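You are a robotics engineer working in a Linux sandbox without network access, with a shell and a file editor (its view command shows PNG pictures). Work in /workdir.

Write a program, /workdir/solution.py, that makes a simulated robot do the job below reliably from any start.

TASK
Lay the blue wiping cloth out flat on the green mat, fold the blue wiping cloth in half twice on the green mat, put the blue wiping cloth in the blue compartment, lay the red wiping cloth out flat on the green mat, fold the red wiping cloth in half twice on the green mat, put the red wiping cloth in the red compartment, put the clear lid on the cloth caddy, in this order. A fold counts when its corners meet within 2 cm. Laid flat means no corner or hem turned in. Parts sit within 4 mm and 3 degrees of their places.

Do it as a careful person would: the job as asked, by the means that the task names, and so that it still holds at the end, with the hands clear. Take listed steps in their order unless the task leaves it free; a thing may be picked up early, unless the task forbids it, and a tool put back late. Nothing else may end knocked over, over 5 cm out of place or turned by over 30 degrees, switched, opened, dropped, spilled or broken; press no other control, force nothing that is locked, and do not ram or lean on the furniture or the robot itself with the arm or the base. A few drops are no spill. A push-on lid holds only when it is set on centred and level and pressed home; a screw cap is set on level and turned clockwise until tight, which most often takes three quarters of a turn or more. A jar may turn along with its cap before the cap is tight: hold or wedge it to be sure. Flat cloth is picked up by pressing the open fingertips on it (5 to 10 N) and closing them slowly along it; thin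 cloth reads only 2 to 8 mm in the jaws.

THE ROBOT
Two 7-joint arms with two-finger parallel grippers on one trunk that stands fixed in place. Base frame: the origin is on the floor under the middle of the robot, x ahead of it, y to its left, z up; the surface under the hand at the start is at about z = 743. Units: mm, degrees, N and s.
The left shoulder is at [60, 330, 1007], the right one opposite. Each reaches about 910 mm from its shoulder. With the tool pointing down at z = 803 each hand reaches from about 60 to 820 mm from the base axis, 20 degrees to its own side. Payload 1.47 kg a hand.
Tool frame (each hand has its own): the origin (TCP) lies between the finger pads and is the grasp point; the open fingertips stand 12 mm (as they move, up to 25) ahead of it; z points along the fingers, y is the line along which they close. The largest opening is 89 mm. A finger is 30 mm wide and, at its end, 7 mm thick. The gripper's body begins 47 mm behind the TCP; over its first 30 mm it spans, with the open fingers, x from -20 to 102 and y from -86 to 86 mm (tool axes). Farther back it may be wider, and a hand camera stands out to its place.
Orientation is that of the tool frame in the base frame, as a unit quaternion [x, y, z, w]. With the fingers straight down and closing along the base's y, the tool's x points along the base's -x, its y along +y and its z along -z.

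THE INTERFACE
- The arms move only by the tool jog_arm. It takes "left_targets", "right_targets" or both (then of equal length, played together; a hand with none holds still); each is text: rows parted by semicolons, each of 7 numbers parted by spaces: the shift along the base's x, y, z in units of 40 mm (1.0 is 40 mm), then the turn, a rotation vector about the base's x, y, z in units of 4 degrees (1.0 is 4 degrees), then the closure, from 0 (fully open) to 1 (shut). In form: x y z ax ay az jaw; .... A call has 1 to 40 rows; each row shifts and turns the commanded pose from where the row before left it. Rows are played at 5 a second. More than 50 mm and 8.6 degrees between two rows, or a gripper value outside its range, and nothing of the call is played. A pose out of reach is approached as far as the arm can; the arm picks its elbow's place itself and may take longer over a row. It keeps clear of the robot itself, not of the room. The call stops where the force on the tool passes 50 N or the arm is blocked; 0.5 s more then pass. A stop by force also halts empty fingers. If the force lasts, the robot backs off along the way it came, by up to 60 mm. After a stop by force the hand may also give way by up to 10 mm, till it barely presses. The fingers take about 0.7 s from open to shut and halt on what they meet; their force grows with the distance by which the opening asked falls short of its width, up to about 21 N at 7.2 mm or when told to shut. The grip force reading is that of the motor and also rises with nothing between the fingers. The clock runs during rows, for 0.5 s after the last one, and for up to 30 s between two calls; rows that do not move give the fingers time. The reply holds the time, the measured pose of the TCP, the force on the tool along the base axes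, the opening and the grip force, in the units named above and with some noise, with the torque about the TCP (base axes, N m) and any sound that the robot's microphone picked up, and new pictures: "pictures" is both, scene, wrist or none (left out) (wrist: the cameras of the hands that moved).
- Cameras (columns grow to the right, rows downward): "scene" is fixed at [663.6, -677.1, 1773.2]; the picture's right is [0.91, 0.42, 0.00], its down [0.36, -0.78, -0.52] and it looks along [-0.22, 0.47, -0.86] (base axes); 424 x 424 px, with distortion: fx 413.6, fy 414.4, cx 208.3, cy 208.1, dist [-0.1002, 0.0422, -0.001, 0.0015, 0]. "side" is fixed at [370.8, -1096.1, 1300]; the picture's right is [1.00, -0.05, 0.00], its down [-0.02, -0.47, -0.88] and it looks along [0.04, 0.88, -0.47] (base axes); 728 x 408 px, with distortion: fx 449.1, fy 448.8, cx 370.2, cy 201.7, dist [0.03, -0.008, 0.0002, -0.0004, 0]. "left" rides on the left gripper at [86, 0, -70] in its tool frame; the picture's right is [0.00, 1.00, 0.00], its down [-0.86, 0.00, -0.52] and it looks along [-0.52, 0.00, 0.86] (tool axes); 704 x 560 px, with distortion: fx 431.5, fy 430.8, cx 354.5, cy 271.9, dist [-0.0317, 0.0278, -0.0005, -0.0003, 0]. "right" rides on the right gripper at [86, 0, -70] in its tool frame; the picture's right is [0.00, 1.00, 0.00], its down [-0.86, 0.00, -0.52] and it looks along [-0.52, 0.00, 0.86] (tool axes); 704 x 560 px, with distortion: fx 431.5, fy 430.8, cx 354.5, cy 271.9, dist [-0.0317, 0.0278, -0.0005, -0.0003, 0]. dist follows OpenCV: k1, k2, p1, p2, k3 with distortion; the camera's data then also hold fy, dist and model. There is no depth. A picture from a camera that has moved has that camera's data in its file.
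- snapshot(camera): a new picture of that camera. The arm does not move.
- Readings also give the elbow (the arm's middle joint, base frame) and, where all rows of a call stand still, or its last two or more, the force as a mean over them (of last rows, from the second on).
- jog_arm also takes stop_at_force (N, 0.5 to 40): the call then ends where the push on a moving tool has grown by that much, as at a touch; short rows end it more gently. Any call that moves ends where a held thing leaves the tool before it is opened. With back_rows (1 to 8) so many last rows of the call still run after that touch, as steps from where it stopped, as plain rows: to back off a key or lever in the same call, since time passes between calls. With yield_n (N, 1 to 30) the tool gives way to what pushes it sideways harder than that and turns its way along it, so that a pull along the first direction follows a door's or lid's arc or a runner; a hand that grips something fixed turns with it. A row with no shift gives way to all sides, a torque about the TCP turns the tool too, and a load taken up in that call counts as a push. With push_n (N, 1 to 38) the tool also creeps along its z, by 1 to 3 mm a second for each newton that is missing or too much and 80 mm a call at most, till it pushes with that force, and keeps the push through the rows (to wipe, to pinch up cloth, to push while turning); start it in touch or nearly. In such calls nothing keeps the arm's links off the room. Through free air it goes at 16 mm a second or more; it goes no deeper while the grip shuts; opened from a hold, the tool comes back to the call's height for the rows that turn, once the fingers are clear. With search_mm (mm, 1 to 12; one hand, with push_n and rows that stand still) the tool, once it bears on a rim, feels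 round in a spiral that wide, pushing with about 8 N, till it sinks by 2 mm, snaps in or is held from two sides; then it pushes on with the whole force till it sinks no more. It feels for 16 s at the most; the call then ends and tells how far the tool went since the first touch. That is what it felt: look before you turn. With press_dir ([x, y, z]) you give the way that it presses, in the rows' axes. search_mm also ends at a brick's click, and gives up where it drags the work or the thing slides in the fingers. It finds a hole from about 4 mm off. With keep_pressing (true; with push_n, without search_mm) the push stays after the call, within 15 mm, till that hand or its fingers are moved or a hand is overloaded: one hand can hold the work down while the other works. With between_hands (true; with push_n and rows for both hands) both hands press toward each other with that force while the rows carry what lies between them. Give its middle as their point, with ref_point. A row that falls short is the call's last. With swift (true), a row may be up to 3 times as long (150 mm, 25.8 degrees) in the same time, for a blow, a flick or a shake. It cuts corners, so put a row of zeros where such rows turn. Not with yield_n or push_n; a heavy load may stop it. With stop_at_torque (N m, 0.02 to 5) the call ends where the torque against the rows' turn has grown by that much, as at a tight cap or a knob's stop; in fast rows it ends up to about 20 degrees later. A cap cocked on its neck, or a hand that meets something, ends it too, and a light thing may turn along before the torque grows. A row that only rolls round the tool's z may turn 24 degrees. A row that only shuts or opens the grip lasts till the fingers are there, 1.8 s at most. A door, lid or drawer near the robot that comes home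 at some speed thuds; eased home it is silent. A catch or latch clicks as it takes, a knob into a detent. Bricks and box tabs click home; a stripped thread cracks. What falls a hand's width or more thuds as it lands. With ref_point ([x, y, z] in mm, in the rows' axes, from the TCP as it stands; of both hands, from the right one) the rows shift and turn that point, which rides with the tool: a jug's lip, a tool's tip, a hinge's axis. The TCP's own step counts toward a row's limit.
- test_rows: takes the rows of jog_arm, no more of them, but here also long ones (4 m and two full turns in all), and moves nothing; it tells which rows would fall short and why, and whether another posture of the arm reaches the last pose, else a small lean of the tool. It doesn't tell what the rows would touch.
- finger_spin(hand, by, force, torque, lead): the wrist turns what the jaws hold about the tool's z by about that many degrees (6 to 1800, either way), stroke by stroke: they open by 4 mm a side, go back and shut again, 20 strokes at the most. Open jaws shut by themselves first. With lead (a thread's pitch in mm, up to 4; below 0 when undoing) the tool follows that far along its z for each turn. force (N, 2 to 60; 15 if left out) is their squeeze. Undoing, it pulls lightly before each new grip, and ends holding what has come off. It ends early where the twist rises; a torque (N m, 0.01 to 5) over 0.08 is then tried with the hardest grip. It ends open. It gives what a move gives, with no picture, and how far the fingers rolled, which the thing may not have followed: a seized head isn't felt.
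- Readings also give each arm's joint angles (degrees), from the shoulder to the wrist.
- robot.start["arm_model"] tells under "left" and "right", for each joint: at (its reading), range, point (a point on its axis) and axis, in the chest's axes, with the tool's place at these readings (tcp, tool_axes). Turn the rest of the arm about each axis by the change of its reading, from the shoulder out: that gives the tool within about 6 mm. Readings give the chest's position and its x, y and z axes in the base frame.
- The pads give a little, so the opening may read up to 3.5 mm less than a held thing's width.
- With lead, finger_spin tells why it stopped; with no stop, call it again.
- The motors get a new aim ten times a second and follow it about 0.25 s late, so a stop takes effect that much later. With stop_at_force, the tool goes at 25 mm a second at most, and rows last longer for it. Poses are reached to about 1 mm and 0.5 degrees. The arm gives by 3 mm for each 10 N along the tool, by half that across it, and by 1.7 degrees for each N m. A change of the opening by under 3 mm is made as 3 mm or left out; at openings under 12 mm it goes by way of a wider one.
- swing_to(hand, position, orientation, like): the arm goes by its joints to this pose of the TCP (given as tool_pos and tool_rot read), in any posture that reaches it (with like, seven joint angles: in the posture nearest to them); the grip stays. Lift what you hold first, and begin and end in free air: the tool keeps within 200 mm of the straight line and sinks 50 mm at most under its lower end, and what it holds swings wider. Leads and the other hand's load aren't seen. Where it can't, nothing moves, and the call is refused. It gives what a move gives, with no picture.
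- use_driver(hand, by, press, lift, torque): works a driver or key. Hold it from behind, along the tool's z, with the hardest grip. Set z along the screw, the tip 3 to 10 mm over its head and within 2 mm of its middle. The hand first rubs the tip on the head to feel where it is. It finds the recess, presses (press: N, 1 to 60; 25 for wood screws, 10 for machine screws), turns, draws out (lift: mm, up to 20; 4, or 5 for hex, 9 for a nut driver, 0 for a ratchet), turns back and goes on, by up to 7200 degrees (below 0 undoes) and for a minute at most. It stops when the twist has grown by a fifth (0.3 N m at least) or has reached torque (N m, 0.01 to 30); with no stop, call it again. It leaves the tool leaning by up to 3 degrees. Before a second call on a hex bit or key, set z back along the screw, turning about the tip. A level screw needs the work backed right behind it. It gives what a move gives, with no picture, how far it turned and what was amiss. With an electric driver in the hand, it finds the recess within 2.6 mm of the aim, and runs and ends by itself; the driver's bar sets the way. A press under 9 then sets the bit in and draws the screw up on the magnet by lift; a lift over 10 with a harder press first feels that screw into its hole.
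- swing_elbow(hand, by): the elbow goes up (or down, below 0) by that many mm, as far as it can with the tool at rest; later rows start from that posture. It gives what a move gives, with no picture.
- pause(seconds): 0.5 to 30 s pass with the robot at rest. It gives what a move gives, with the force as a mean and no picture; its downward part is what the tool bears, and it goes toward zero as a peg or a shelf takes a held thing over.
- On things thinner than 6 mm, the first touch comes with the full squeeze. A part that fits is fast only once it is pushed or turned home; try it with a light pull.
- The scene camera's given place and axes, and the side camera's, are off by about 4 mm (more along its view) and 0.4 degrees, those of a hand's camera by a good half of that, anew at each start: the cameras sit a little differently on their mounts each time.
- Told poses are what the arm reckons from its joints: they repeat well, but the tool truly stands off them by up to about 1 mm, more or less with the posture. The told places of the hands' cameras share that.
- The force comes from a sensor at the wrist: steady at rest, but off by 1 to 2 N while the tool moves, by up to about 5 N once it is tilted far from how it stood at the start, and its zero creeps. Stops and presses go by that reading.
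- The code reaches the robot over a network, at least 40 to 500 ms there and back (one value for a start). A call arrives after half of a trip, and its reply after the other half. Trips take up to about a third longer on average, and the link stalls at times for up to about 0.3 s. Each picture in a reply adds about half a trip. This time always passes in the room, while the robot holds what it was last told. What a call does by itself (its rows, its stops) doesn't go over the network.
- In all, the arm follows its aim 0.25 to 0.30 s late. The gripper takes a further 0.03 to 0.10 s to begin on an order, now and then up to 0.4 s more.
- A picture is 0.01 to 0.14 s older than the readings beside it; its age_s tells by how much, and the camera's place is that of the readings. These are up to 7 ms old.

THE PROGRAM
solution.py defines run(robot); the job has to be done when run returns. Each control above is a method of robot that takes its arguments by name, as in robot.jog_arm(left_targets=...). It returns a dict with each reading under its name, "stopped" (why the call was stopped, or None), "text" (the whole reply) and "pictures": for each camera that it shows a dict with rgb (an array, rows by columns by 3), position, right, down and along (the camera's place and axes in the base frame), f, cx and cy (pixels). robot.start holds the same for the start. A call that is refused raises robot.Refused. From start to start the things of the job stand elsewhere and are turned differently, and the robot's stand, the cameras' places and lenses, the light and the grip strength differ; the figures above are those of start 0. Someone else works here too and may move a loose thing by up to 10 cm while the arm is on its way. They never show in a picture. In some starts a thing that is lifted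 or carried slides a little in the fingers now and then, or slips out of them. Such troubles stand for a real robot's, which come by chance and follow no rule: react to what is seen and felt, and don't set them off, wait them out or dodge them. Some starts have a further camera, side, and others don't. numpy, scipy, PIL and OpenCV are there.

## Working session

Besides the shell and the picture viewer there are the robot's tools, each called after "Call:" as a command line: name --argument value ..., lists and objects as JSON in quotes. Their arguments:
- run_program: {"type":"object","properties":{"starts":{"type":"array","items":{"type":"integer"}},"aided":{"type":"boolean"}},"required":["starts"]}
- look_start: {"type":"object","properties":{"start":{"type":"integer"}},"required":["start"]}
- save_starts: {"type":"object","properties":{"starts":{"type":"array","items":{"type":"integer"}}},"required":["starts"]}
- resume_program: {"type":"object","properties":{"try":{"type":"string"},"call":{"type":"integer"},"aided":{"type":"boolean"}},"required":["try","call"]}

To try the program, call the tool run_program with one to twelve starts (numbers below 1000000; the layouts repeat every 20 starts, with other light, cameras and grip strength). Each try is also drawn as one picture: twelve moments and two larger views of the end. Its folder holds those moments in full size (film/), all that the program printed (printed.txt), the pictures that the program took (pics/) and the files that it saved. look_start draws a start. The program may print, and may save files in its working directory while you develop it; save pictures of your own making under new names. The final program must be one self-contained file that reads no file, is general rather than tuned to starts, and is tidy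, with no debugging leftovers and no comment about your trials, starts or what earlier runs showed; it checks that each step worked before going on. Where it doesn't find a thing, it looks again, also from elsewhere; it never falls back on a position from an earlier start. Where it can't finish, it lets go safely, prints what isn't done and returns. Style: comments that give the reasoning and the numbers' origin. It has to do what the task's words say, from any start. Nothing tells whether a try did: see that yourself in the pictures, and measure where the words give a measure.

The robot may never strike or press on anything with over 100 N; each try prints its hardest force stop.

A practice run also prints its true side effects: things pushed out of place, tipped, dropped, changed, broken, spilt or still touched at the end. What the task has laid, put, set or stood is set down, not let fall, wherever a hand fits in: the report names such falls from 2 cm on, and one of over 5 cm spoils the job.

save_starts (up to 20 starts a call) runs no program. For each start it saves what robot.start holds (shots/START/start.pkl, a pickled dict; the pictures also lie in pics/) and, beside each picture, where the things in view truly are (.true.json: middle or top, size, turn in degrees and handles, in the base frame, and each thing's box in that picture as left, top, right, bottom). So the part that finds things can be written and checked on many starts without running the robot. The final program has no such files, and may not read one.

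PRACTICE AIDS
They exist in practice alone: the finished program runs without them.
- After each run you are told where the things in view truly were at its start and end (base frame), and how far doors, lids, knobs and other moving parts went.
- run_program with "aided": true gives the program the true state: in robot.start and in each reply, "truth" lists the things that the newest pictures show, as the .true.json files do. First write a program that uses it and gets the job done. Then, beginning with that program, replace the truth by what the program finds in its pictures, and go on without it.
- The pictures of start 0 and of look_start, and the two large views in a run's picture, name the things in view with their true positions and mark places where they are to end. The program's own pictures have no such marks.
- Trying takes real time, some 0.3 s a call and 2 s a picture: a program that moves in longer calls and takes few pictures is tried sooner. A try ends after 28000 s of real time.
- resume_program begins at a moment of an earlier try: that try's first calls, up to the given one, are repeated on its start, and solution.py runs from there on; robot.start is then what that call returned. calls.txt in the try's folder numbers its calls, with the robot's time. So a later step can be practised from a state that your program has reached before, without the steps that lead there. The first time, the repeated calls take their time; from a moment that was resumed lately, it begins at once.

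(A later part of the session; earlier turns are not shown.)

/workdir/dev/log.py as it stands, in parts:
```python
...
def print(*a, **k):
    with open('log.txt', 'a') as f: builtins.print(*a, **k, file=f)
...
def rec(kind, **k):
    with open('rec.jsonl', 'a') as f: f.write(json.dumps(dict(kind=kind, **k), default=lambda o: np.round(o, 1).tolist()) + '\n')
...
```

Call:
run_program --starts '[21,23,26,28,29,31,32,34,35,36,37,38]' --aided true

```text
start 21: the program ran to its end; ended at 618 s after 249 calls; force stops 0; side effects: wiper red is still touched; picture: runs/070_start21/film.png
truly, at the start (base frame, mm): blue wiping cloth middle [406.0, 331.0, 759.0], its own corners [[426.0, 430.0, 741.0], [394.0, 341.0, 741.0], [334.0, 267.0, 741.0], [490.0, 344.0, 743.0]], 27% lying open; green mat top [489.0, 45.0, 743.0], turned -90.0 degrees; blue compartment top [393.0, -260.0, 744.0], turned -90.0 degrees; red wiping cloth middle [675.0, 355.0, 761.0], its own corners [[596.0, 407.0, 753.0], [653.0, 348.0, 742.0], [639.0, 307.0, 741.0], [724.0, 436.0, 741.0]], 23% lying open; red compartment top [574.0, -260.0, 744.0], turned -90.0 degrees; clear lid middle [556.0, -461.0, 758.0], turned -90.0 degrees; cloth caddy middle [484.0, -260.0, 765.0], turned -90.0 degrees
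truly, at the end (base frame, mm): blue wiping cloth middle [402.0, -237.0, 753.0], its own corners [[407.0, -185.0, 799.0], [422.0, -171.0, 816.0], [318.0, -175.0, 745.0], [325.0, -218.0, 753.0]], 30% lying open; green mat top [489.0, 45.0, 743.0], turned -90.0 degrees; blue compartment top [393.0, -260.0, 744.0], turned -90.0 degrees; red wiping cloth middle [455.0, 94.0, 750.0], its own corners [[542.0, 33.0, 744.0], [359.0, 32.0, 744.0], [402.0, 231.0, 771.0], [402.0, 76.0, 744.0]], 42% lying open; red compartment top [574.0, -260.0, 744.0], turned -90.0 degrees; clear lid middle [556.0, -461.0, 758.0], turned -90.0 degrees; cloth caddy middle [484.0, -260.0, 765.0], turned -90.0 degrees

start 23: the program ran to its end; ended at 709 s after 292 calls; force stops 0; side effects: wiper red is still touched; picture: runs/070_start23/film.png
truly, at the start (base frame, mm): blue wiping cloth middle [280.0, 179.0, 758.0], its own corners [[286.0, 290.0, 741.0], [258.0, 182.0, 741.0], [214.0, 115.0, 741.0], [388.0, 184.0, 743.0]], 30% lying open; green mat top [439.0, -55.0, 743.0], turned -90.0 degrees; blue compartment top [343.0, -360.0, 744.0], turned -90.0 degrees; red wiping cloth middle [579.0, 225.0, 759.0], its own corners [[477.0, 246.0, 757.0], [551.0, 223.0, 741.0], [566.0, 167.0, 746.0], [604.0, 341.0, 741.0]], 32% lying open; red compartment top [524.0, -360.0, 744.0], turned -90.0 degrees; clear lid middle [418.0, -594.0, 758.0], turned -91.0 degrees; cloth caddy middle [434.0, -360.0, 765.0], turned -90.0 degrees
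truly, at the end (base frame, mm): blue wiping cloth middle [358.0, -333.0, 755.0], its own corners [[373.0, -311.0, 796.0], [277.0, -284.0, 746.0], [256.0, -318.0, 754.0], [385.0, -323.0, 790.0]], 30% lying open; green mat top [439.0, -55.0, 743.0], turned -90.0 degrees; red wiping cloth middle [438.0, 12.0, 992.0], its own corners [[477.0, 28.0, 892.0], [526.0, 31.0, 915.0], [443.0, -38.0, 1112.0], [397.0, -20.0, 1004.0]], 13% lying open; red compartment top [524.0, -360.0, 744.0], turned -90.0 degrees; clear lid middle [418.0, -594.0, 758.0], turned -91.0 degrees; cloth caddy middle [434.0, -360.0, 765.0], turned -90.0 degrees

start 26: the program ran to its end; ended at 642 s after 247 calls; force stops 0; side effects: wiper blue is still touched; picture: runs/070_start26/film.png
truly, at the start (base frame, mm): blue wiping cloth middle [380.0, 222.0, 761.0], its own corners [[375.0, 323.0, 742.0], [357.0, 235.0, 741.0], [310.0, 164.0, 744.0], [489.0, 216.0, 741.0]], 28% lying open; green mat top [489.0, -5.0, 743.0], turned -90.0 degrees; blue compartment top [393.0, -310.0, 744.0], turned -90.0 degrees; red wiping cloth middle [665.0, 290.0, 759.0], its own corners [[588.0, 335.0, 760.0], [605.0, 293.0, 741.0], [630.0, 219.0, 745.0], [706.0, 367.0, 741.0]], 24% lying open; red compartment top [574.0, -310.0, 744.0], turned -90.0 degrees; clear lid middle [481.0, -561.0, 758.0], turned -88.0 degrees; cloth caddy middle [484.0, -310.0, 765.0], turned -90.0 degrees
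truly, at the end (base frame, mm): blue wiping cloth middle [435.0, -15.0, 753.0], its own corners [[552.0, -11.0, 744.0], [405.0, 133.0, 760.0], [409.0, -124.0, 749.0], [425.0, -139.0, 760.0]], 39% lying open; green mat top [489.0, -5.0, 743.0], turned -90.0 degrees; blue compartment top [393.0, -310.0, 744.0], turned -90.0 degrees; red wiping cloth middle [665.0, 290.0, 759.0], its own corners [[588.0, 335.0, 760.0], [605.0, 293.0, 741.0], [630.0, 219.0, 745.0], [706.0, 367.0, 741.0]], 24% lying open; red compartment top [574.0, -310.0, 744.0], turned -90.0 degrees; clear lid middle [481.0, -561.0, 758.0], turned -88.0 degrees; cloth caddy middle [484.0, -310.0, 765.0], turned -90.0 degrees

start 28: the program ran to its end; ended at 730 s after 255 calls; force stops 0; side effects: wiper blue is still touched; picture: runs/070_start28/film.png
truly, at the start (base frame, mm): blue wiping cloth middle [274.0, 417.0, 759.0], its own corners [[286.0, 525.0, 741.0], [253.0, 416.0, 741.0], [205.0, 345.0, 741.0], [368.0, 432.0, 745.0]], 29% lying open; green mat top [439.0, 95.0, 743.0], turned -90.0 degrees; blue compartment top [344.0, -210.0, 744.0], turned -90.0 degrees; red wiping cloth middle [597.0, 418.0, 758.0], its own corners [[507.0, 458.0, 748.0], [578.0, 415.0, 741.0], [561.0, 361.0, 757.0], [634.0, 527.0, 741.0]], 28% lying open; red compartment top [525.0, -210.0, 744.0], turned -90.0 degrees; clear lid middle [416.0, -436.0, 758.0], turned -85.0 degrees; cloth caddy middle [434.0, -210.0, 765.0], turned -90.0 degrees
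truly, at the end (base frame, mm): blue wiping cloth middle [433.0, 91.0, 745.0], its own corners [[293.0, 226.0, 745.0], [302.0, -50.0, 744.0], [572.0, -44.0, 744.0], [546.0, 211.0, 761.0]], 98% lying open; green mat top [439.0, 95.0, 743.0], turned -90.0 degrees; blue compartment top [344.0, -210.0, 744.0], turned -90.0 degrees; red wiping cloth middle [597.0, 418.0, 758.0], its own corners [[507.0, 458.0, 748.0], [578.0, 415.0, 741.0], [561.0, 361.0, 757.0], [634.0, 527.0, 741.0]], 28% lying open; red compartment top [525.0, -210.0, 744.0], turned -90.0 degrees; clear lid middle [416.0, -436.0, 758.0], turned -85.0 degrees; cloth caddy middle [434.0, -210.0, 765.0], turned -90.0 degrees

start 29: the program ran to its end; ended at 603 s after 245 calls; force stops 0; side effects: wiper red is still touched; picture: runs/070_start29/film.png
truly, at the start (base frame, mm): blue wiping cloth middle [399.0, 304.0, 759.0], its own corners [[400.0, 412.0, 741.0], [376.0, 311.0, 741.0], [351.0, 237.0, 741.0], [498.0, 325.0, 744.0]], 27% lying open; green mat top [489.0, -5.0, 743.0], turned -90.0 degrees; blue compartment top [393.0, -310.0, 744.0], turned -90.0 degrees; red wiping cloth middle [669.0, 304.0, 760.0], its own corners [[585.0, 366.0, 759.0], [635.0, 308.0, 741.0], [641.0, 241.0, 754.0], [706.0, 395.0, 741.0]], 28% lying open; red compartment top [574.0, -310.0, 744.0], turned -90.0 degrees; clear lid middle [491.0, -554.0, 758.0], turned -83.0 degrees; cloth caddy middle [484.0, -310.0, 765.0], turned -90.0 degrees
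truly, at the end (base frame, mm): blue wiping cloth middle [394.0, -308.0, 750.0], its own corners [[330.0, -243.0, 755.0], [332.0, -244.0, 759.0], [324.0, -263.0, 750.0], [340.0, -222.0, 747.0]], 27% lying open; green mat top [489.0, -5.0, 743.0], turned -90.0 degrees; blue compartment top [393.0, -310.0, 744.0], turned -90.0 degrees; red wiping cloth middle [483.0, 56.0, 1000.0], its own corners [[504.0, 15.0, 975.0], [465.0, 68.0, 850.0], [459.0, 20.0, 909.0], [502.0, 23.0, 1025.0]], 12% lying open; clear lid middle [491.0, -554.0, 758.0], turned -83.0 degrees; cloth caddy middle [484.0, -310.0, 765.0], turned -90.0 degrees

start 31: the program ran to its end; ended at 638 s after 273 calls; force stops 0; side effects: wiper red is still touched; picture: runs/070_start31/film.png
truly, at the start (base frame, mm): blue wiping cloth middle [379.0, 371.0, 758.0], its own corners [[341.0, 481.0, 747.0], [337.0, 370.0, 741.0], [363.0, 247.0, 741.0], [463.0, 410.0, 743.0]], 30% lying open; green mat top [439.0, 45.0, 743.0], turned -90.0 degrees; blue compartment top [343.0, -260.0, 744.0], turned -90.0 degrees; red wiping cloth middle [605.0, 366.0, 761.0], its own corners [[526.0, 390.0, 753.0], [572.0, 359.0, 741.0], [576.0, 305.0, 756.0], [637.0, 462.0, 741.0]], 24% lying open; red compartment top [524.0, -260.0, 744.0], turned -90.0 degrees; clear lid middle [423.0, -494.0, 758.0], turned -99.0 degrees; cloth caddy middle [434.0, -260.0, 765.0], turned -90.0 degrees
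truly, at the end (base frame, mm): blue wiping cloth middle [361.0, -233.0, 758.0], its own corners [[373.0, -185.0, 822.0], [377.0, -193.0, 813.0], [328.0, -210.0, 754.0], [286.0, -181.0, 745.0]], 26% lying open; green mat top [439.0, 45.0, 743.0], turned -90.0 degrees; red wiping cloth middle [465.0, 43.0, 745.0], its own corners [[606.0, -91.0, 747.0], [342.0, -95.0, 744.0], [322.0, 174.0, 744.0], [593.0, 180.0, 744.0]], 95% lying open; red compartment top [524.0, -260.0, 744.0], turned -90.0 degrees; clear lid middle [423.0, -494.0, 758.0], turned -99.0 degrees; cloth caddy middle [434.0, -260.0, 765.0], turned -90.0 degrees

start 32: the program ran to its end; ended at 701 s after 257 calls; force stops 0; side effects: wiper blue is still touched; picture: runs/070_start32/film.png
truly, at the start (base frame, mm): blue wiping cloth middle [376.0, 362.0, 759.0], its own corners [[345.0, 463.0, 741.0], [336.0, 367.0, 741.0], [344.0, 269.0, 744.0], [462.0, 399.0, 741.0]], 30% lying open; green mat top [439.0, 145.0, 743.0], turned -90.0 degrees; red wiping cloth middle [606.0, 490.0, 761.0], its own corners [[511.0, 478.0, 768.0], [571.0, 472.0, 741.0], [582.0, 427.0, 772.0], [568.0, 595.0, 741.0]], 26% lying open; red compartment top [524.0, -160.0, 744.0], turned -90.0 degrees; clear lid middle [499.0, -418.0, 758.0], turned -88.0 degrees; cloth caddy middle [434.0, -160.0, 765.0], turned -90.0 degrees
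truly, at the end (base frame, mm): blue wiping cloth middle [427.0, 132.0, 747.0], its own corners [[367.0, 268.0, 744.0], [311.0, 23.0, 758.0], [542.0, -14.0, 744.0], [547.0, 233.0, 744.0]], 78% lying open; green mat top [439.0, 145.0, 743.0], turned -90.0 degrees; blue compartment top [343.0, -160.0, 744.0], turned -90.0 degrees; red wiping cloth middle [606.0, 490.0, 761.0], its own corners [[511.0, 478.0, 768.0], [571.0, 472.0, 741.0], [582.0, 427.0, 772.0], [568.0, 595.0, 741.0]], 26% lying open; clear lid middle [499.0, -418.0, 758.0], turned -88.0 degrees; cloth caddy middle [434.0, -160.0, 765.0], turned -90.0 degrees

start 34: the program ran to its end; ended at 562 s after 243 calls; force stops 0; side effects: none; picture: runs/070_start34/film.png
truly, at the start (base frame, mm): blue wiping cloth middle [375.0, 321.0, 758.0], its own corners [[356.0, 419.0, 743.0], [332.0, 329.0, 741.0], [325.0, 242.0, 741.0], [456.0, 350.0, 741.0]], 27% lying open; green mat top [439.0, -5.0, 743.0], turned -90.0 degrees; blue compartment top [343.0, -310.0, 744.0], turned -90.0 degrees; red wiping cloth middle [627.0, 303.0, 760.0], its own corners [[535.0, 335.0, 751.0], [612.0, 301.0, 742.0], [619.0, 247.0, 761.0], [636.0, 404.0, 741.0]], 26% lying open; red compartment top [524.0, -310.0, 744.0], turned -90.0 degrees; clear lid middle [523.0, -559.0, 758.0], turned -83.0 degrees; cloth caddy middle [434.0, -310.0, 765.0], turned -90.0 degrees
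truly, at the end (base frame, mm): blue wiping cloth middle [342.0, -318.0, 750.0], its own corners [[278.0, -240.0, 749.0], [280.0, -274.0, 763.0], [283.0, -252.0, 763.0], [276.0, -255.0, 750.0]], 26% lying open; green mat top [439.0, -5.0, 743.0], turned -90.0 degrees; blue compartment top [343.0, -310.0, 744.0], turned -90.0 degrees; red wiping cloth middle [627.0, 303.0, 760.0], its own corners [[535.0, 335.0, 751.0], [612.0, 301.0, 742.0], [619.0, 247.0, 761.0], [636.0, 404.0, 741.0]], 26% lying open; red compartment top [524.0, -310.0, 744.0], turned -90.0 degrees; clear lid middle [523.0, -559.0, 758.0], turned -83.0 degrees; cloth caddy middle [434.0, -310.0, 765.0], turned -90.0 degrees

start 35: the program ran to its end; ended at 668 s after 259 calls; force stops 0; side effects: wiper blue is still touched; picture: runs/070_start35/film.png
truly, at the start (base frame, mm): blue wiping cloth middle [325.0, 379.0, 758.0], its own corners [[262.0, 475.0, 741.0], [302.0, 383.0, 741.0], [345.0, 272.0, 741.0], [403.0, 447.0, 744.0]], 32% lying open; green mat top [489.0, 95.0, 743.0], turned -90.0 degrees; blue compartment top [394.0, -210.0, 744.0], turned -90.0 degrees; red wiping cloth middle [627.0, 399.0, 760.0], its own corners [[541.0, 434.0, 758.0], [605.0, 409.0, 741.0], [594.0, 339.0, 741.0], [683.0, 490.0, 741.0]], 25% lying open; red compartment top [575.0, -210.0, 744.0], turned -90.0 degrees; clear lid middle [525.0, -470.0, 758.0], turned -90.0 degrees; cloth caddy middle [484.0, -210.0, 765.0], turned -90.0 degrees
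truly, at the end (base frame, mm): blue wiping cloth middle [758.0, 88.0, 896.0], its own corners [[754.0, 224.0, 983.0], [758.0, -47.0, 978.0], [758.0, -46.0, 764.0], [773.0, 197.0, 779.0]], 8% lying open; green mat top [489.0, 95.0, 743.0], turned -90.0 degrees; blue compartment top [394.0, -210.0, 744.0], turned -90.0 degrees; red wiping cloth middle [627.0, 399.0, 760.0], its own corners [[541.0, 434.0, 758.0], [605.0, 409.0, 741.0], [594.0, 339.0, 741.0], [683.0, 490.0, 741.0]], 25% lying open; red compartment top [575.0, -210.0, 744.0], turned -90.0 degrees; clear lid middle [525.0, -470.0, 758.0], turned -90.0 degrees; cloth caddy middle [484.0, -210.0, 765.0], turned -90.0 degrees

start 36: the program ran to its end; ended at 885 s after 360 calls; force stops 0; side effects: caddy lid is still touched; picture: runs/070_start36/film.png
truly, at the start (base frame, mm): blue wiping cloth middle [390.0, 420.0, 757.0], its own corners [[317.0, 509.0, 741.0], [359.0, 420.0, 741.0], [389.0, 344.0, 741.0], [464.0, 494.0, 743.0]], 29% lying open; green mat top [489.0, 95.0, 743.0], turned -90.0 degrees; blue compartment top [394.0, -210.0, 744.0], turned -90.0 degrees; red wiping cloth middle [712.0, 400.0, 761.0], its own corners [[623.0, 394.0, 752.0], [681.0, 401.0, 741.0], [689.0, 332.0, 744.0], [735.0, 514.0, 741.0]], 24% lying open; red compartment top [575.0, -210.0, 744.0], turned -90.0 degrees; clear lid middle [560.0, -444.0, 758.0], turned 82.0 degrees; cloth caddy middle [484.0, -210.0, 765.0], turned -90.0 degrees
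truly, at the end (base frame, mm): blue wiping cloth middle [401.0, -186.0, 752.0], its own corners [[379.0, -132.0, 796.0], [375.0, -130.0, 788.0], [319.0, -170.0, 748.0], [345.0, -122.0, 765.0]], 28% lying open; green mat top [489.0, 95.0, 743.0], turned -90.0 degrees; blue compartment top [394.0, -210.0, 744.0], turned -90.0 degrees; red wiping cloth middle [573.0, -214.0, 750.0], its own corners [[513.0, -145.0, 748.0], [515.0, -144.0, 746.0], [508.0, -164.0, 759.0], [512.0, -148.0, 760.0]], 25% lying open; red compartment top [575.0, -210.0, 744.0], turned -90.0 degrees; clear lid middle [486.0, -203.0, 805.0], turned 90.0 degrees; cloth caddy middle [485.0, -210.0, 765.0], turned -90.0 degrees

start 37: the program ran to its end; ended at 589 s after 255 calls; force stops 0; side effects: wiper red is still touched; picture: runs/070_start37/film.png
truly, at the start (base frame, mm): blue wiping cloth middle [405.0, 321.0, 760.0], its own corners [[373.0, 414.0, 741.0], [381.0, 323.0, 741.0], [357.0, 247.0, 753.0], [505.0, 359.0, 742.0]], 28% lying open; green mat top [489.0, 95.0, 743.0], turned -90.0 degrees; blue compartment top [393.0, -210.0, 744.0], turned -90.0 degrees; red wiping cloth middle [690.0, 369.0, 758.0], its own corners [[602.0, 394.0, 756.0], [668.0, 354.0, 741.0], [662.0, 307.0, 744.0], [713.0, 465.0, 741.0]], 24% lying open; red compartment top [574.0, -210.0, 744.0], turned -90.0 degrees; clear lid middle [540.0, -446.0, 758.0], turned 99.0 degrees; cloth caddy middle [484.0, -210.0, 765.0], turned -90.0 degrees
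truly, at the end (base frame, mm): blue wiping cloth middle [387.0, -221.0, 750.0], its own corners [[317.0, -165.0, 748.0], [322.0, -168.0, 759.0], [313.0, -177.0, 759.0], [325.0, -141.0, 745.0]], 26% lying open; green mat top [489.0, 95.0, 743.0], turned -90.0 degrees; blue compartment top [393.0, -210.0, 744.0], turned -90.0 degrees; red wiping cloth middle [451.0, 73.0, 754.0], its own corners [[388.0, -41.0, 772.0], [547.0, 8.0, 757.0], [546.0, 107.0, 748.0], [368.0, 219.0, 750.0]], 59% lying open; red compartment top [574.0, -210.0, 744.0], turned -90.0 degrees; clear lid middle [540.0, -446.0, 758.0], turned 99.0 degrees; cloth caddy middle [484.0, -210.0, 765.0], turned -90.0 degrees

start 38: the program ran to its end; ended at 615 s after 258 calls; force stops 0; side effects: wiper red is still touched; picture: runs/070_start38/film.png
truly, at the start (base frame, mm): blue wiping cloth middle [370.0, 269.0, 760.0], its own corners [[350.0, 374.0, 741.0], [355.0, 271.0, 741.0], [321.0, 217.0, 741.0], [471.0, 305.0, 743.0]], 28% lying open; green mat top [489.0, -5.0, 743.0], turned -90.0 degrees; blue compartment top [393.0, -310.0, 744.0], turned -90.0 degrees; red wiping cloth middle [699.0, 309.0, 760.0], its own corners [[618.0, 362.0, 774.0], [673.0, 319.0, 741.0], [656.0, 252.0, 748.0], [759.0, 389.0, 741.0]], 27% lying open; red compartment top [574.0, -310.0, 744.0], turned -90.0 degrees; clear lid middle [614.0, -548.0, 758.0], turned -97.0 degrees; cloth caddy middle [484.0, -310.0, 765.0], turned -90.0 degrees
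truly, at the end (base frame, mm): blue wiping cloth middle [411.0, -285.0, 755.0], its own corners [[432.0, -268.0, 781.0], [416.0, -253.0, 777.0], [314.0, -277.0, 753.0], [351.0, -222.0, 757.0]], 29% lying open; green mat top [489.0, -5.0, 743.0], turned -90.0 degrees; blue compartment top [393.0, -310.0, 744.0], turned -90.0 degrees; red wiping cloth middle [761.0, -4.0, 894.0], its own corners [[756.0, 135.0, 981.0], [767.0, 119.0, 769.0], [787.0, -132.0, 773.0], [759.0, -137.0, 981.0]], 11% lying open; red compartment top [574.0, -310.0, 744.0], turned -90.0 degrees; clear lid middle [614.0, -548.0, 758.0], turned -97.0 degrees; cloth caddy middle [484.0, -310.0, 765.0], turned -90.0 degrees
```

```bash
cd /workdir; for d in runs/070_start*; do echo "== $d"; grep -h "^R \|Trouble:\|FellShort:\|Error\|scoop\|take " $d/log.txt | grep -v "raise\|\.py" | sed 's/array//g; s/<run_path>.//' | cut -c1-170; done
```

```text
== runs/070_start21
R unfurl clean=400 0.27 -> 0.87
R hem back=6 way 1 0.87 -> 0.98 flat
R f1  [[2, 5, -2], [5, 2, -2]]
     scoop [([ 1.7, -0.4]), ([1.5, 0.2])] [4.5, 10.2]
R f2 over=3 inset=19 anchor=10 29 [[0, 8, -8], [0, 4, -4], [-2, 4, 4], [1, -16, 8]]
     take sdeep=36 sp=10
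     scoop [([3.8, 0.3])] [10.2]
R stow 127 [[-50, 13, -33], [-43, -30, -25], [39, 3, 21], [55, 13, 38]] [-24, 73] [10, 24]
R unfurl clean=0 0.23 -> 0.94
R hem back=6 way 1 0.94 -> 0.96 
R hem back=6 way -1 0.96 -> 0.97 flat
R f1  [[12, 4, -2], [22, -2, 0]]
     scoop [([1.8, 0. ]), ([1.1, 0. ])] [12.5, 2.9]
R f2 over=3 inset=30 anchor=16 190 [[-19, 40, -5], [-33, 36, -3], [-28, 38, -2], [81, -114, 9]]
R unfurl clean=400 0.27 -> 0.29
Trouble: the hands hold the cloth too near together
== runs/070_start23
R unfurl clean=0 0.3 -> 0.76
R hem back=6 way 1 0.76 -> 0.84 
FellShort: an arm fell short of its way
R unfurl clean=0 0.5 -> 0.36
R unfurl clean=400 0.36 -> 0.25
R unfurl clean=0 0.25 -> 0.9
R hem back=6 way -1 0.9 -> 0.94 
R hem back=6 way 1 0.94 -> 0.97 flat
R f1  [[-2, -4, -2], [5, -6, -4]]
     scoop [([3.2, 1.2]), ([0.8, 0.1])] [4.4, 2.0]
R f2 over=8 inset=19 anchor=10 24 [[-2, 2, -9], [0, 6, -7], [0, 4, 6], [2, -12, 9]]
     take sdeep=36 sp=7
     scoop [([3.6, 0.1])] [10.0]
R stow 134 [[-46, 25, -26], [-67, -9, -18], [62, -14, 18], [50, -2, 24]] [-20, 51] [15, 27]
R unfurl clean=400 0.32 -> 0.85
R hem back=6 way -1 0.85 -> 0.95 
R hem back=6 way 1 0.95 -> 0.93 
R hem back=6 way -1 0.93 -> 0.97 flat
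R f1  [[-6, -7, 0], [6, 5, -2]]
     scoop [([-0. , -1.2]), ([0.8, 0.3])] [3.2, 10.4]
FellShort: an arm fell short of its way
R unfurl clean=400 0.33 -> 0.33
R unfurl clean=400 0.33 -> 0.37
== runs/070_start26
R unfurl clean=0 0.28 -> 0.39
Trouble: the right hand holds no cloth
R unfurl clean=400 0.34 -> 0.74
R hem back=6 way 1 0.74 -> 0.87 
R hem back=6 way -1 0.87 -> 0.91 
R hem back=6 way -1 0.91 -> 0.87 
R hem back=6 way 1 0.87 -> 0.89 
R hem back=6 way -1 0.89 -> 0.93 flat
R f1  [[-3, 24, 0], [-27, 8, -8]]
Trouble: the hands would touch each other
R unfurl clean=400 0.45 -> 0.44
Trouble: the left hand holds no cloth
== runs/070_start28
R unfurl clean=400 0.29 -> 0.43
R unfurl clean=0 0.43 -> 0.83
R hem back=6 way 1 0.83 -> 0.77 
R hem back=6 way -1 0.77 -> 0.95 
R hem back=6 way -1 0.95 -> 0.97 
R hem back=6 way -1 0.97 -> 0.98 
R hem back=6 way -1 0.98 -> 0.97 
R hem back=6 way -1 0.97 -> 0.98 
R hem back=6 way -1 0.98 -> 0.97 
R hem back=6 way -1 0.97 -> 0.97 
R hem back=6 way -1 0.97 -> 0.97 
R hem back=6 way -1 0.97 -> 0.98 
R hem back=6 way -1 0.98 -> 0.96 
R hem back=6 way -1 0.96 -> 0.97 
R hem back=6 way -1 0.97 -> 0.96 
R hem back=6 way -1 0.96 -> 0.98 
R hem back=6 way -1 0.98 -> 0.97 
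R hem back=6 way -1 0.97 -> 0.98 
R hem back=6 way -1 0.98 -> 0.97 
R hem back=6 way -1 0.97 -> 0.98 flat
== runs/070_start29
R unfurl clean=0 0.27 -> 0.93
R hem back=6 way -1 0.93 -> 0.98 flat
R f1  [[9, -2, -1], [4, -4, -1]]
     scoop [([2.4, 0.2]), ([ 0.9, -0. ])] [10.4, 4.3]
R f2 over=3 inset=19 anchor=10 16 [[6, 2, -5], [-1, 4, -3], [-2, -10, 1], [-2, 2, 6]]
     take sdeep=42 sp=7
     scoop [([3.2, 0.2])] [10.4]
R stow 44 [[8, 21, -6], [-8, -20, -3], [-2, 0, 2], [0, -1, 6]] [-62, 66] [0, 2]
R unfurl clean=0 0.28 -> 0.32
R unfurl clean=400 0.32 -> 0.39
R unfurl clean=400 0.39 -> 0.95
R hem back=6 way -1 0.95 -> 0.97 flat
R f1  [[10, 2, 0], [-2, 0, -1]]
     scoop [([ 2.5, -0.9]), ([1.2, 0.6])] [4.3, 6.8]
FellShort: an arm fell short of its way
Trouble: the hands would touch each other
R unfurl clean=400 0.33 -> 0.34
R unfurl clean=400 0.34 -> 0.35
R unfurl clean=400 0.35 -> 0.37
== runs/070_start31
R unfurl clean=0 0.3 -> 0.33
R unfurl clean=0 0.33 -> 0.32
R unfurl clean=0 0.32 -> 0.36
R unfurl clean=0 0.36 -> 0.25
R unfurl clean=0 0.25 -> 0.88
R hem back=6 way 1 0.88 -> 0.97 flat
R f1  [[2, 3, -10], [3, -5, -4]]
     scoop [([ 0.3, -1.1]), ([2.4, 0.1])] [3.5, 3.5]
R f2 over=8 inset=19 anchor=10 58 [[-3, 16, -7], [-3, 14, -5], [11, -40, 6], [-5, 10, 7]]
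     take sdeep=36 sp=10
     scoop [([3.4, 0.2])] [9.9]
R stow 117 [[-55, 9, -39], [-13, -20, -30], [35, 1, 31], [32, 9, 39]] [-3, 70] [18, 28]
R unfurl clean=400 0.24 -> 0.25
Trouble: the hands would touch each other
R unfurl clean=400 0.45 -> 0.72
R hem back=6 way 1 0.72 -> 0.95 
== runs/070_start32
R unfurl clean=0 0.3 -> 0.26
Trouble: the left hand holds no cloth
R unfurl clean=400 0.26 -> 0.87
R hem back=6 way 1 0.87 -> 0.94 
R hem back=6 way -1 0.94 -> 0.98 flat
R f1  [[-4, 9, 0], [4, 1, -2]]
     scoop [([ 0.4, -1. ]), ([1.8, 0.2])] [5.6, 10.8]
R f2 over=3 inset=19 anchor=10 115 [[-12, 16, -8], [-19, 30, -8], [42, -67, 6], [-10, 21, 12]]
R unfurl clean=0 0.26 -> 0.89
R hem back=6 way 1 0.89 -> 0.97 
R hem back=6 way -1 0.97 -> 0.98 flat
R f1  [[-13, 29, -1], [3, -4, -2]]
R hem back=6 way -1 0.49 -> 0.83 
R hem back=6 way 1 0.83 -> 0.8 
R hem back=6 way -1 0.8 -> 0.88 
R hem back=6 way -1 0.88 -> 0.97 flat
R f1  [[7, -1, -2], [-31, -6, -3]]
R hem back=6 way -1 0.49 -> 0.97 
R hem back=6 way -1 0.97 -> 0.98 flat
R f1  [[-13, 28, -6], [1, -2, -6]]
== runs/070_start34
R unfurl clean=400 0.27 -> 0.8
R hem back=6 way 1 0.8 -> 0.97 flat
R f1  [[11, 11, -2], [-12, -4, -1]]
     scoop [([ 1.1, -0.9]), ([1.5, 1. ])] [2.9, 4.0]
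FellShort: an arm fell short of its way
R unfurl clean=0 0.35 -> 0.41
R unfurl clean=0 0.41 -> 0.48
R unfurl clean=400 0.48 -> 0.76
R hem back=6 way 1 0.76 -> 0.92 
R hem back=6 way -1 0.92 -> 0.94 flat
R f1  [[8, 14, -5], [-5, -10, 0]]
     scoop [([ 1.7, -0.9]), ([ 1. , -0.1])] [3.2, 3.2]
R f2 over=8 inset=30 anchor=10 25 [[-5, -5, -9], [3, 7, -8], [0, -11, 6], [2, 10, 10]]
     take sdeep=48 sp=7
     scoop [([4.2, 0.5])] [4.0]
R stow 37 [[-1, 15, -7], [-3, 0, -6], [1, -19, 7], [4, 3, 7]] [-64, 55] [-2, -8]
== runs/070_start35
R unfurl clean=400 0.32 -> 0.37
R unfurl clean=0 0.37 -> 0.84
R hem back=6 way -1 0.84 -> 0.96 
R hem back=6 way -1 0.96 -> 0.97 
R hem back=6 way -1 0.97 -> 0.95 
R hem back=6 way -1 0.95 -> 0.97 
R hem back=6 way -1 0.97 -> 0.98 
R hem back=6 way -1 0.98 -> 0.98 
R hem back=6 way -1 0.98 -> 0.98 
R hem back=6 way -1 0.98 -> 0.97 
R hem back=6 way -1 0.97 -> 0.99 
R hem back=6 way -1 0.99 -> 0.98 
R hem back=6 way -1 0.98 -> 0.98 
R hem back=6 way -1 0.98 -> 0.98 
R hem back=6 way -1 0.98 -> 0.98 
R hem back=6 way -1 0.98 -> 0.98 
R hem back=6 way -1 0.98 -> 0.98 
R hem back=6 way -1 0.98 -> 0.98 
R hem back=6 way -1 0.98 -> 0.98 
R hem back=6 way -1 0.98 -> 0.97 
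R hem back=6 way -1 0.97 -> 0.98 
R hem back=6 way -1 0.98 -> 0.98 
== runs/070_start36
Trouble: the hands would touch each other
R unfurl clean=0 0.54 -> 0.75
R hem back=6 way -1 0.75 -> 0.97 flat
R f1  [[6, 3, -1], [12, -2, -2]]
     scoop [([ 0.9, -0.8]), ([ 2.3, -0.1])] [4.0, 3.2]
R f2 over=3 inset=30 anchor=16 24 [[3, 9, -7], [-1, 7, -5], [5, -14, 1], [-6, -1, 10]]
     take sdeep=42 sp=10
     scoop [([3.4, 0.3])] [9.6]
R stow 94 [[-36, -33, -29], [-10, 15, -9], [20, 4, 13], [26, 13, 26]] [-40, 73] [7, 24]
R unfurl clean=0 0.24 -> 0.4
R unfurl clean=400 0.4 -> 0.93
R hem back=6 way 1 0.93 -> 0.98 flat
R f1  [[0, -2, -2], [9, -6, -5]]
     scoop [([ 0.9, -0.7]), ([2. , 0.3])] [10.4, 4.4]
R f2 over=8 inset=19 anchor=16 16 [[2, 2, -6], [3, 3, -5], [-5, 1, 5], [0, -7, 7]]
     take sdeep=42 sp=10
     scoop [([3.5, 0.6])] [6.4]
R stow 25 [[4, 6, -7], [1, 5, -5], [-4, -14, 6], [0, 2, 7]] [-64, 61] [-3, -4]
Trouble: stopped in row 11 (right hand): the held thing left the tool; the commanded pose is now the measured one
== runs/070_start37
R unfurl clean=400 0.28 -> 0.86
R hem back=6 way 1 0.86 -> 0.98 flat
R f1  [[3, 2, -4], [1, 1, -1]]
     scoop [([ 1.3, -0.3]), ([ 2.3, -0.4])] [12.2, 4.2]
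R f2 over=3 inset=30 anchor=16 24 [[4, 6, -9], [2, 6, -5], [-2, -2, 6], [-4, -10, 8]]
     take sdeep=48 sp=7
     scoop [([3.4, 0.1])] [4.6]
R stow 40 [[6, 22, -8], [-2, -2, -5], [3, -5, 6], [-6, -14, 6]] [-72, 47] [-4, -12]
R unfurl clean=0 0.24 -> 0.33
R unfurl clean=0 0.33 -> 0.44
R unfurl clean=0 0.44 -> 0.37
R unfurl clean=400 0.37 -> 0.61
R hem back=6 way -1 0.61 -> 0.66 
== runs/070_start38
Trouble: the hands would touch each other
R unfurl clean=0 0.59 -> 0.92
R hem back=6 way 1 0.92 -> 0.94 
R hem back=6 way -1 0.94 -> 0.97 flat
R f1  [[3, 3, -2], [8, 1, -1]]
     scoop [([ 2.4, -0.5]), ([0.8, 0.6])] [4.4, 4.4]
R f2 over=3 inset=30 anchor=10 31 [[2, 9, -11], [-1, 6, -9], [2, -10, 4], [-4, -6, 15]]
     take sdeep=36 sp=10
     scoop [([3.3, 0.9])] [9.2]
R stow 122 [[-64, -22, -14], [-27, 33, -10], [38, 2, 10], [54, -13, 14]] [-16, 56] [17, 26]
R unfurl clean=400 0.27 -> 0.31
R unfurl clean=400 0.31 -> 0.76
Trouble: the hands would touch each other
R hem back=6 way -1 0.65 -> 0.75 
R hem back=6 way 1 0.75 -> 0.74 
```

```bash
cd /workdir; cat > /tmp/st.py <<'E'
import json,glob,numpy as np
for f in sorted(glob.glob('runs/070_*/rec.jsonl')):
    for l in open(f):
        r=json.loads(l)
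        if r['kind']=='stow':
            b,h,a=(np.array(r[k]['k']) for k in ('before','hang','after')); o=np.argsort(b[:,2],kind='stable')
            tip=r['hang']['tips']['right']
            print(f.split('/')[1][9:],r['colour'],r['v'],'pic',r['pic0'],r['pic'],'w',tip[3],'\n   before',(b[o]-[*tip[:2],743]).round().astype(int).tolist(),'\n   moved ',(h-b)[o].round().astype(int).tolist(),'\n   after ',(a[o]-[*r['centre'],743]).round().astype(int).tolist())
E
python3 /tmp/st.py; grep -h -A1 SHORT runs/070_*/log.txt | grep SHORT | cut -c1-330
```

```text
21 blue sdeep=36 sp=10 pic 12 14 w 10.2 
   before [[-65, 107, 1], [-65, 103, 4], [-67, 102, 13], [-64, 82, 16]] 
   moved  [[-8, 3, 0], [-8, 4, 0], [-7, 4, 1], [-7, 4, -1]] 
   after  [[-74, 86, 2], [31, 86, 73], [15, 76, 56], [-67, 43, 10]]
23 blue sdeep=36 sp=7 pic 25 27 w 10.0 
   before [[-77, 89, 1], [-75, 94, 3], [-76, 91, 16], [-74, 76, 19]] 
   moved  [[-9, 5, 0], [-10, 5, 0], [-9, 4, 0], [-8, 4, 0]] 
   after  [[-66, 76, 3], [30, 49, 53], [42, 37, 47], [-87, 42, 11]]
29 blue sdeep=42 sp=7 pic 12 14 w 10.4 
   before [[-63, 91, 1], [-70, 93, 3], [-71, 79, 7], [-71, 91, 12]] 
   moved  [[-4, 9, 0], [-4, 9, 0], [-5, 4, -1], [-4, 8, 1]] 
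   after  [[-54, 88, 4], [-64, 66, 12], [-70, 46, 7], [-62, 66, 16]]
31 blue sdeep=36 sp=10 pic 27 29 w 9.9 
   before [[-87, 82, 1], [-87, 80, 3], [-73, 27, 14], [-89, 77, 15]] 
   moved  [[-10, 6, 0], [-9, 6, 0], [-5, 7, 1], [-9, 6, 0]] 
   after  [[-58, 80, 2], [30, 80, 80], [-16, 50, 11], [32, 72, 72]]
34 blue sdeep=48 sp=7 pic 33 35 w 4.0 
   before [[-80, 73, 3], [-72, 85, 4], [-75, 67, 18], [-73, 88, 22]] 
   moved  [[-1, 9, 1], [-1, 10, 0], [0, 1, -1], [0, 1, -1]] 
   after  [[-68, 56, 7], [-66, 70, 6], [-64, 36, 20], [-60, 58, 20]]
36 blue sdeep=42 sp=10 pic 20 22 w 9.6 
   before [[-62, 98, 1], [-66, 96, 3], [-60, 75, 9], [-71, 88, 18]] 
   moved  [[4, 15, 0], [4, 16, 0], [-2, 11, -2], [3, 16, 0]] 
   after  [[-50, 88, 24], [-14, 86, 59], [-76, 40, 4], [-20, 77, 46]]
36 red sdeep=42 sp=10 pic 34 36 w 6.4 
   before [[-66, 94, 2], [-65, 95, 3], [-73, 93, 13], [-68, 85, 15]] 
   moved  [[3, 10, 0], [3, 10, 0], [4, 9, 2], [0, 6, 0]] 
   after  [[-60, 67, 3], [-63, 66, 5], [-64, 63, 17], [-68, 47, 16]]
37 blue sdeep=48 sp=7 pic 12 14 w 4.6 
   before [[-60, 94, 1], [-61, 93, 5], [-66, 85, 16], [-67, 78, 18]] 
   moved  [[1, -5, 0], [0, -5, 0], [1, -4, 0], [-1, -2, -1]] 
   after  [[-66, 68, 2], [-74, 44, 5], [-69, 42, 16], [-78, 32, 16]]
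38 blue sdeep=36 sp=10 pic 20 22 w 9.2 
   before [[-69, 98, 1], [-72, 95, 3], [-69, 79, 16], [-75, 83, 27]] 
   moved  [[6, 14, 0], [6, 15, 0], [3, 11, 0], [5, 14, 0]] 
   after  [[-43, 89, 14], [38, 43, 38], [-80, 34, 10], [22, 58, 34]]
SHORT {'left': ([711, 68, 997, 91, 0, 0, 0], [381, -78, 858, 163, 0, 0, 0], [2, 24, 54, 112, -23, 56, 51]), 'right': ([711, -166, 997, -269, 0, 0, 0], [606, -150, 872, -199, 0, 0, 0], [-116, -39, 120, 95, 36, 68, 15])} [[203, 281, 1263], [189, -165, 1218]]
SHORT {'right': ([296, 24, 1028, -150, 31, 0, 89], [309, -118, 1016, -142, 31, 0, 89], [98, 118, -160, 152, 81, 140, -63]), 'left': ([359, 366, 900, 90, 0, 0, 40], [358, 320, 887, 90, 6, 0, 40], [-124, 52, 126, 153, -37, 67, -59])} [[-24, 529, 1212], [37, -48, 913]]
SHORT {'right': ([296, 24, 1028, -150, 31, 0, 89], [310, -118, 1016, -142, 31, 0, 89], [98, 118, -160, 152, 82, 140, -63]), 'left': ([359, 366, 900, 90, 0, 0, 40], [378, 333, 978, 7, 0, 0, 40], [42, -39, -34, 139, -21, 76, -152])} [[-31, 453, 1262], [37, -48, 914]]
SHORT {'left': ([395, 54, 757, -1, -17, 35, 0], [389, -70, 830, 0, -17, 27, 0], [-113, -8, 171, 141, 58, 0, -174]), 'right': ([501, 53, 755, -181, -17, -35, 0], [497, -61, 831, -180, -17, -29, 0], [13, 52, 41, 69, -35, 103, 58])} [[103, 248, 1290], [301, -238, 1156]]
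SHORT {'left': ([407, 94, 758, -1, -21, 35, 0], [408, -32, 820, -1, -21, 24, 0], [-119, -8, 174, 144, 53, -4, -175]), 'right': ([497, 93, 754, -181, -21, -35, 0], [499, -18, 830, -182, -20, -29, 0], [-121, -66, 131, 48, 28, 111, 30])} [[108, 254, 1291], [239, -110, 1097]]
SHORT {'left': ([397, 98, 757, 0, -17, 35, 0], [398, -26, 825, 1, -17, 25, 0], [-120, -4, 173, 146, 54, 0, -175]), 'right': ([500, 97, 754, -180, -17, -35, 0], [501, -14, 831, -179, -17, -29, 0], [23, 60, 38, 53, -36, 109, 57])} [[102, 269, 1295], [299, -192, 1119]]
```

```bash
cd /workdir; r=runs/070_start; PLAIN=1 R=115 python3 dev/show.py 6 300 ${r}37/k_{12,14}.pkl ${r}34/k_{33,35}.pkl ${r}36/k_{34,36}.pkl ${r}29/k_{12,14}.pkl ${r}21/k_{12,14}.pkl ${r}38/k_{20,22}.pkl && echo ok
```

```text
ok
```

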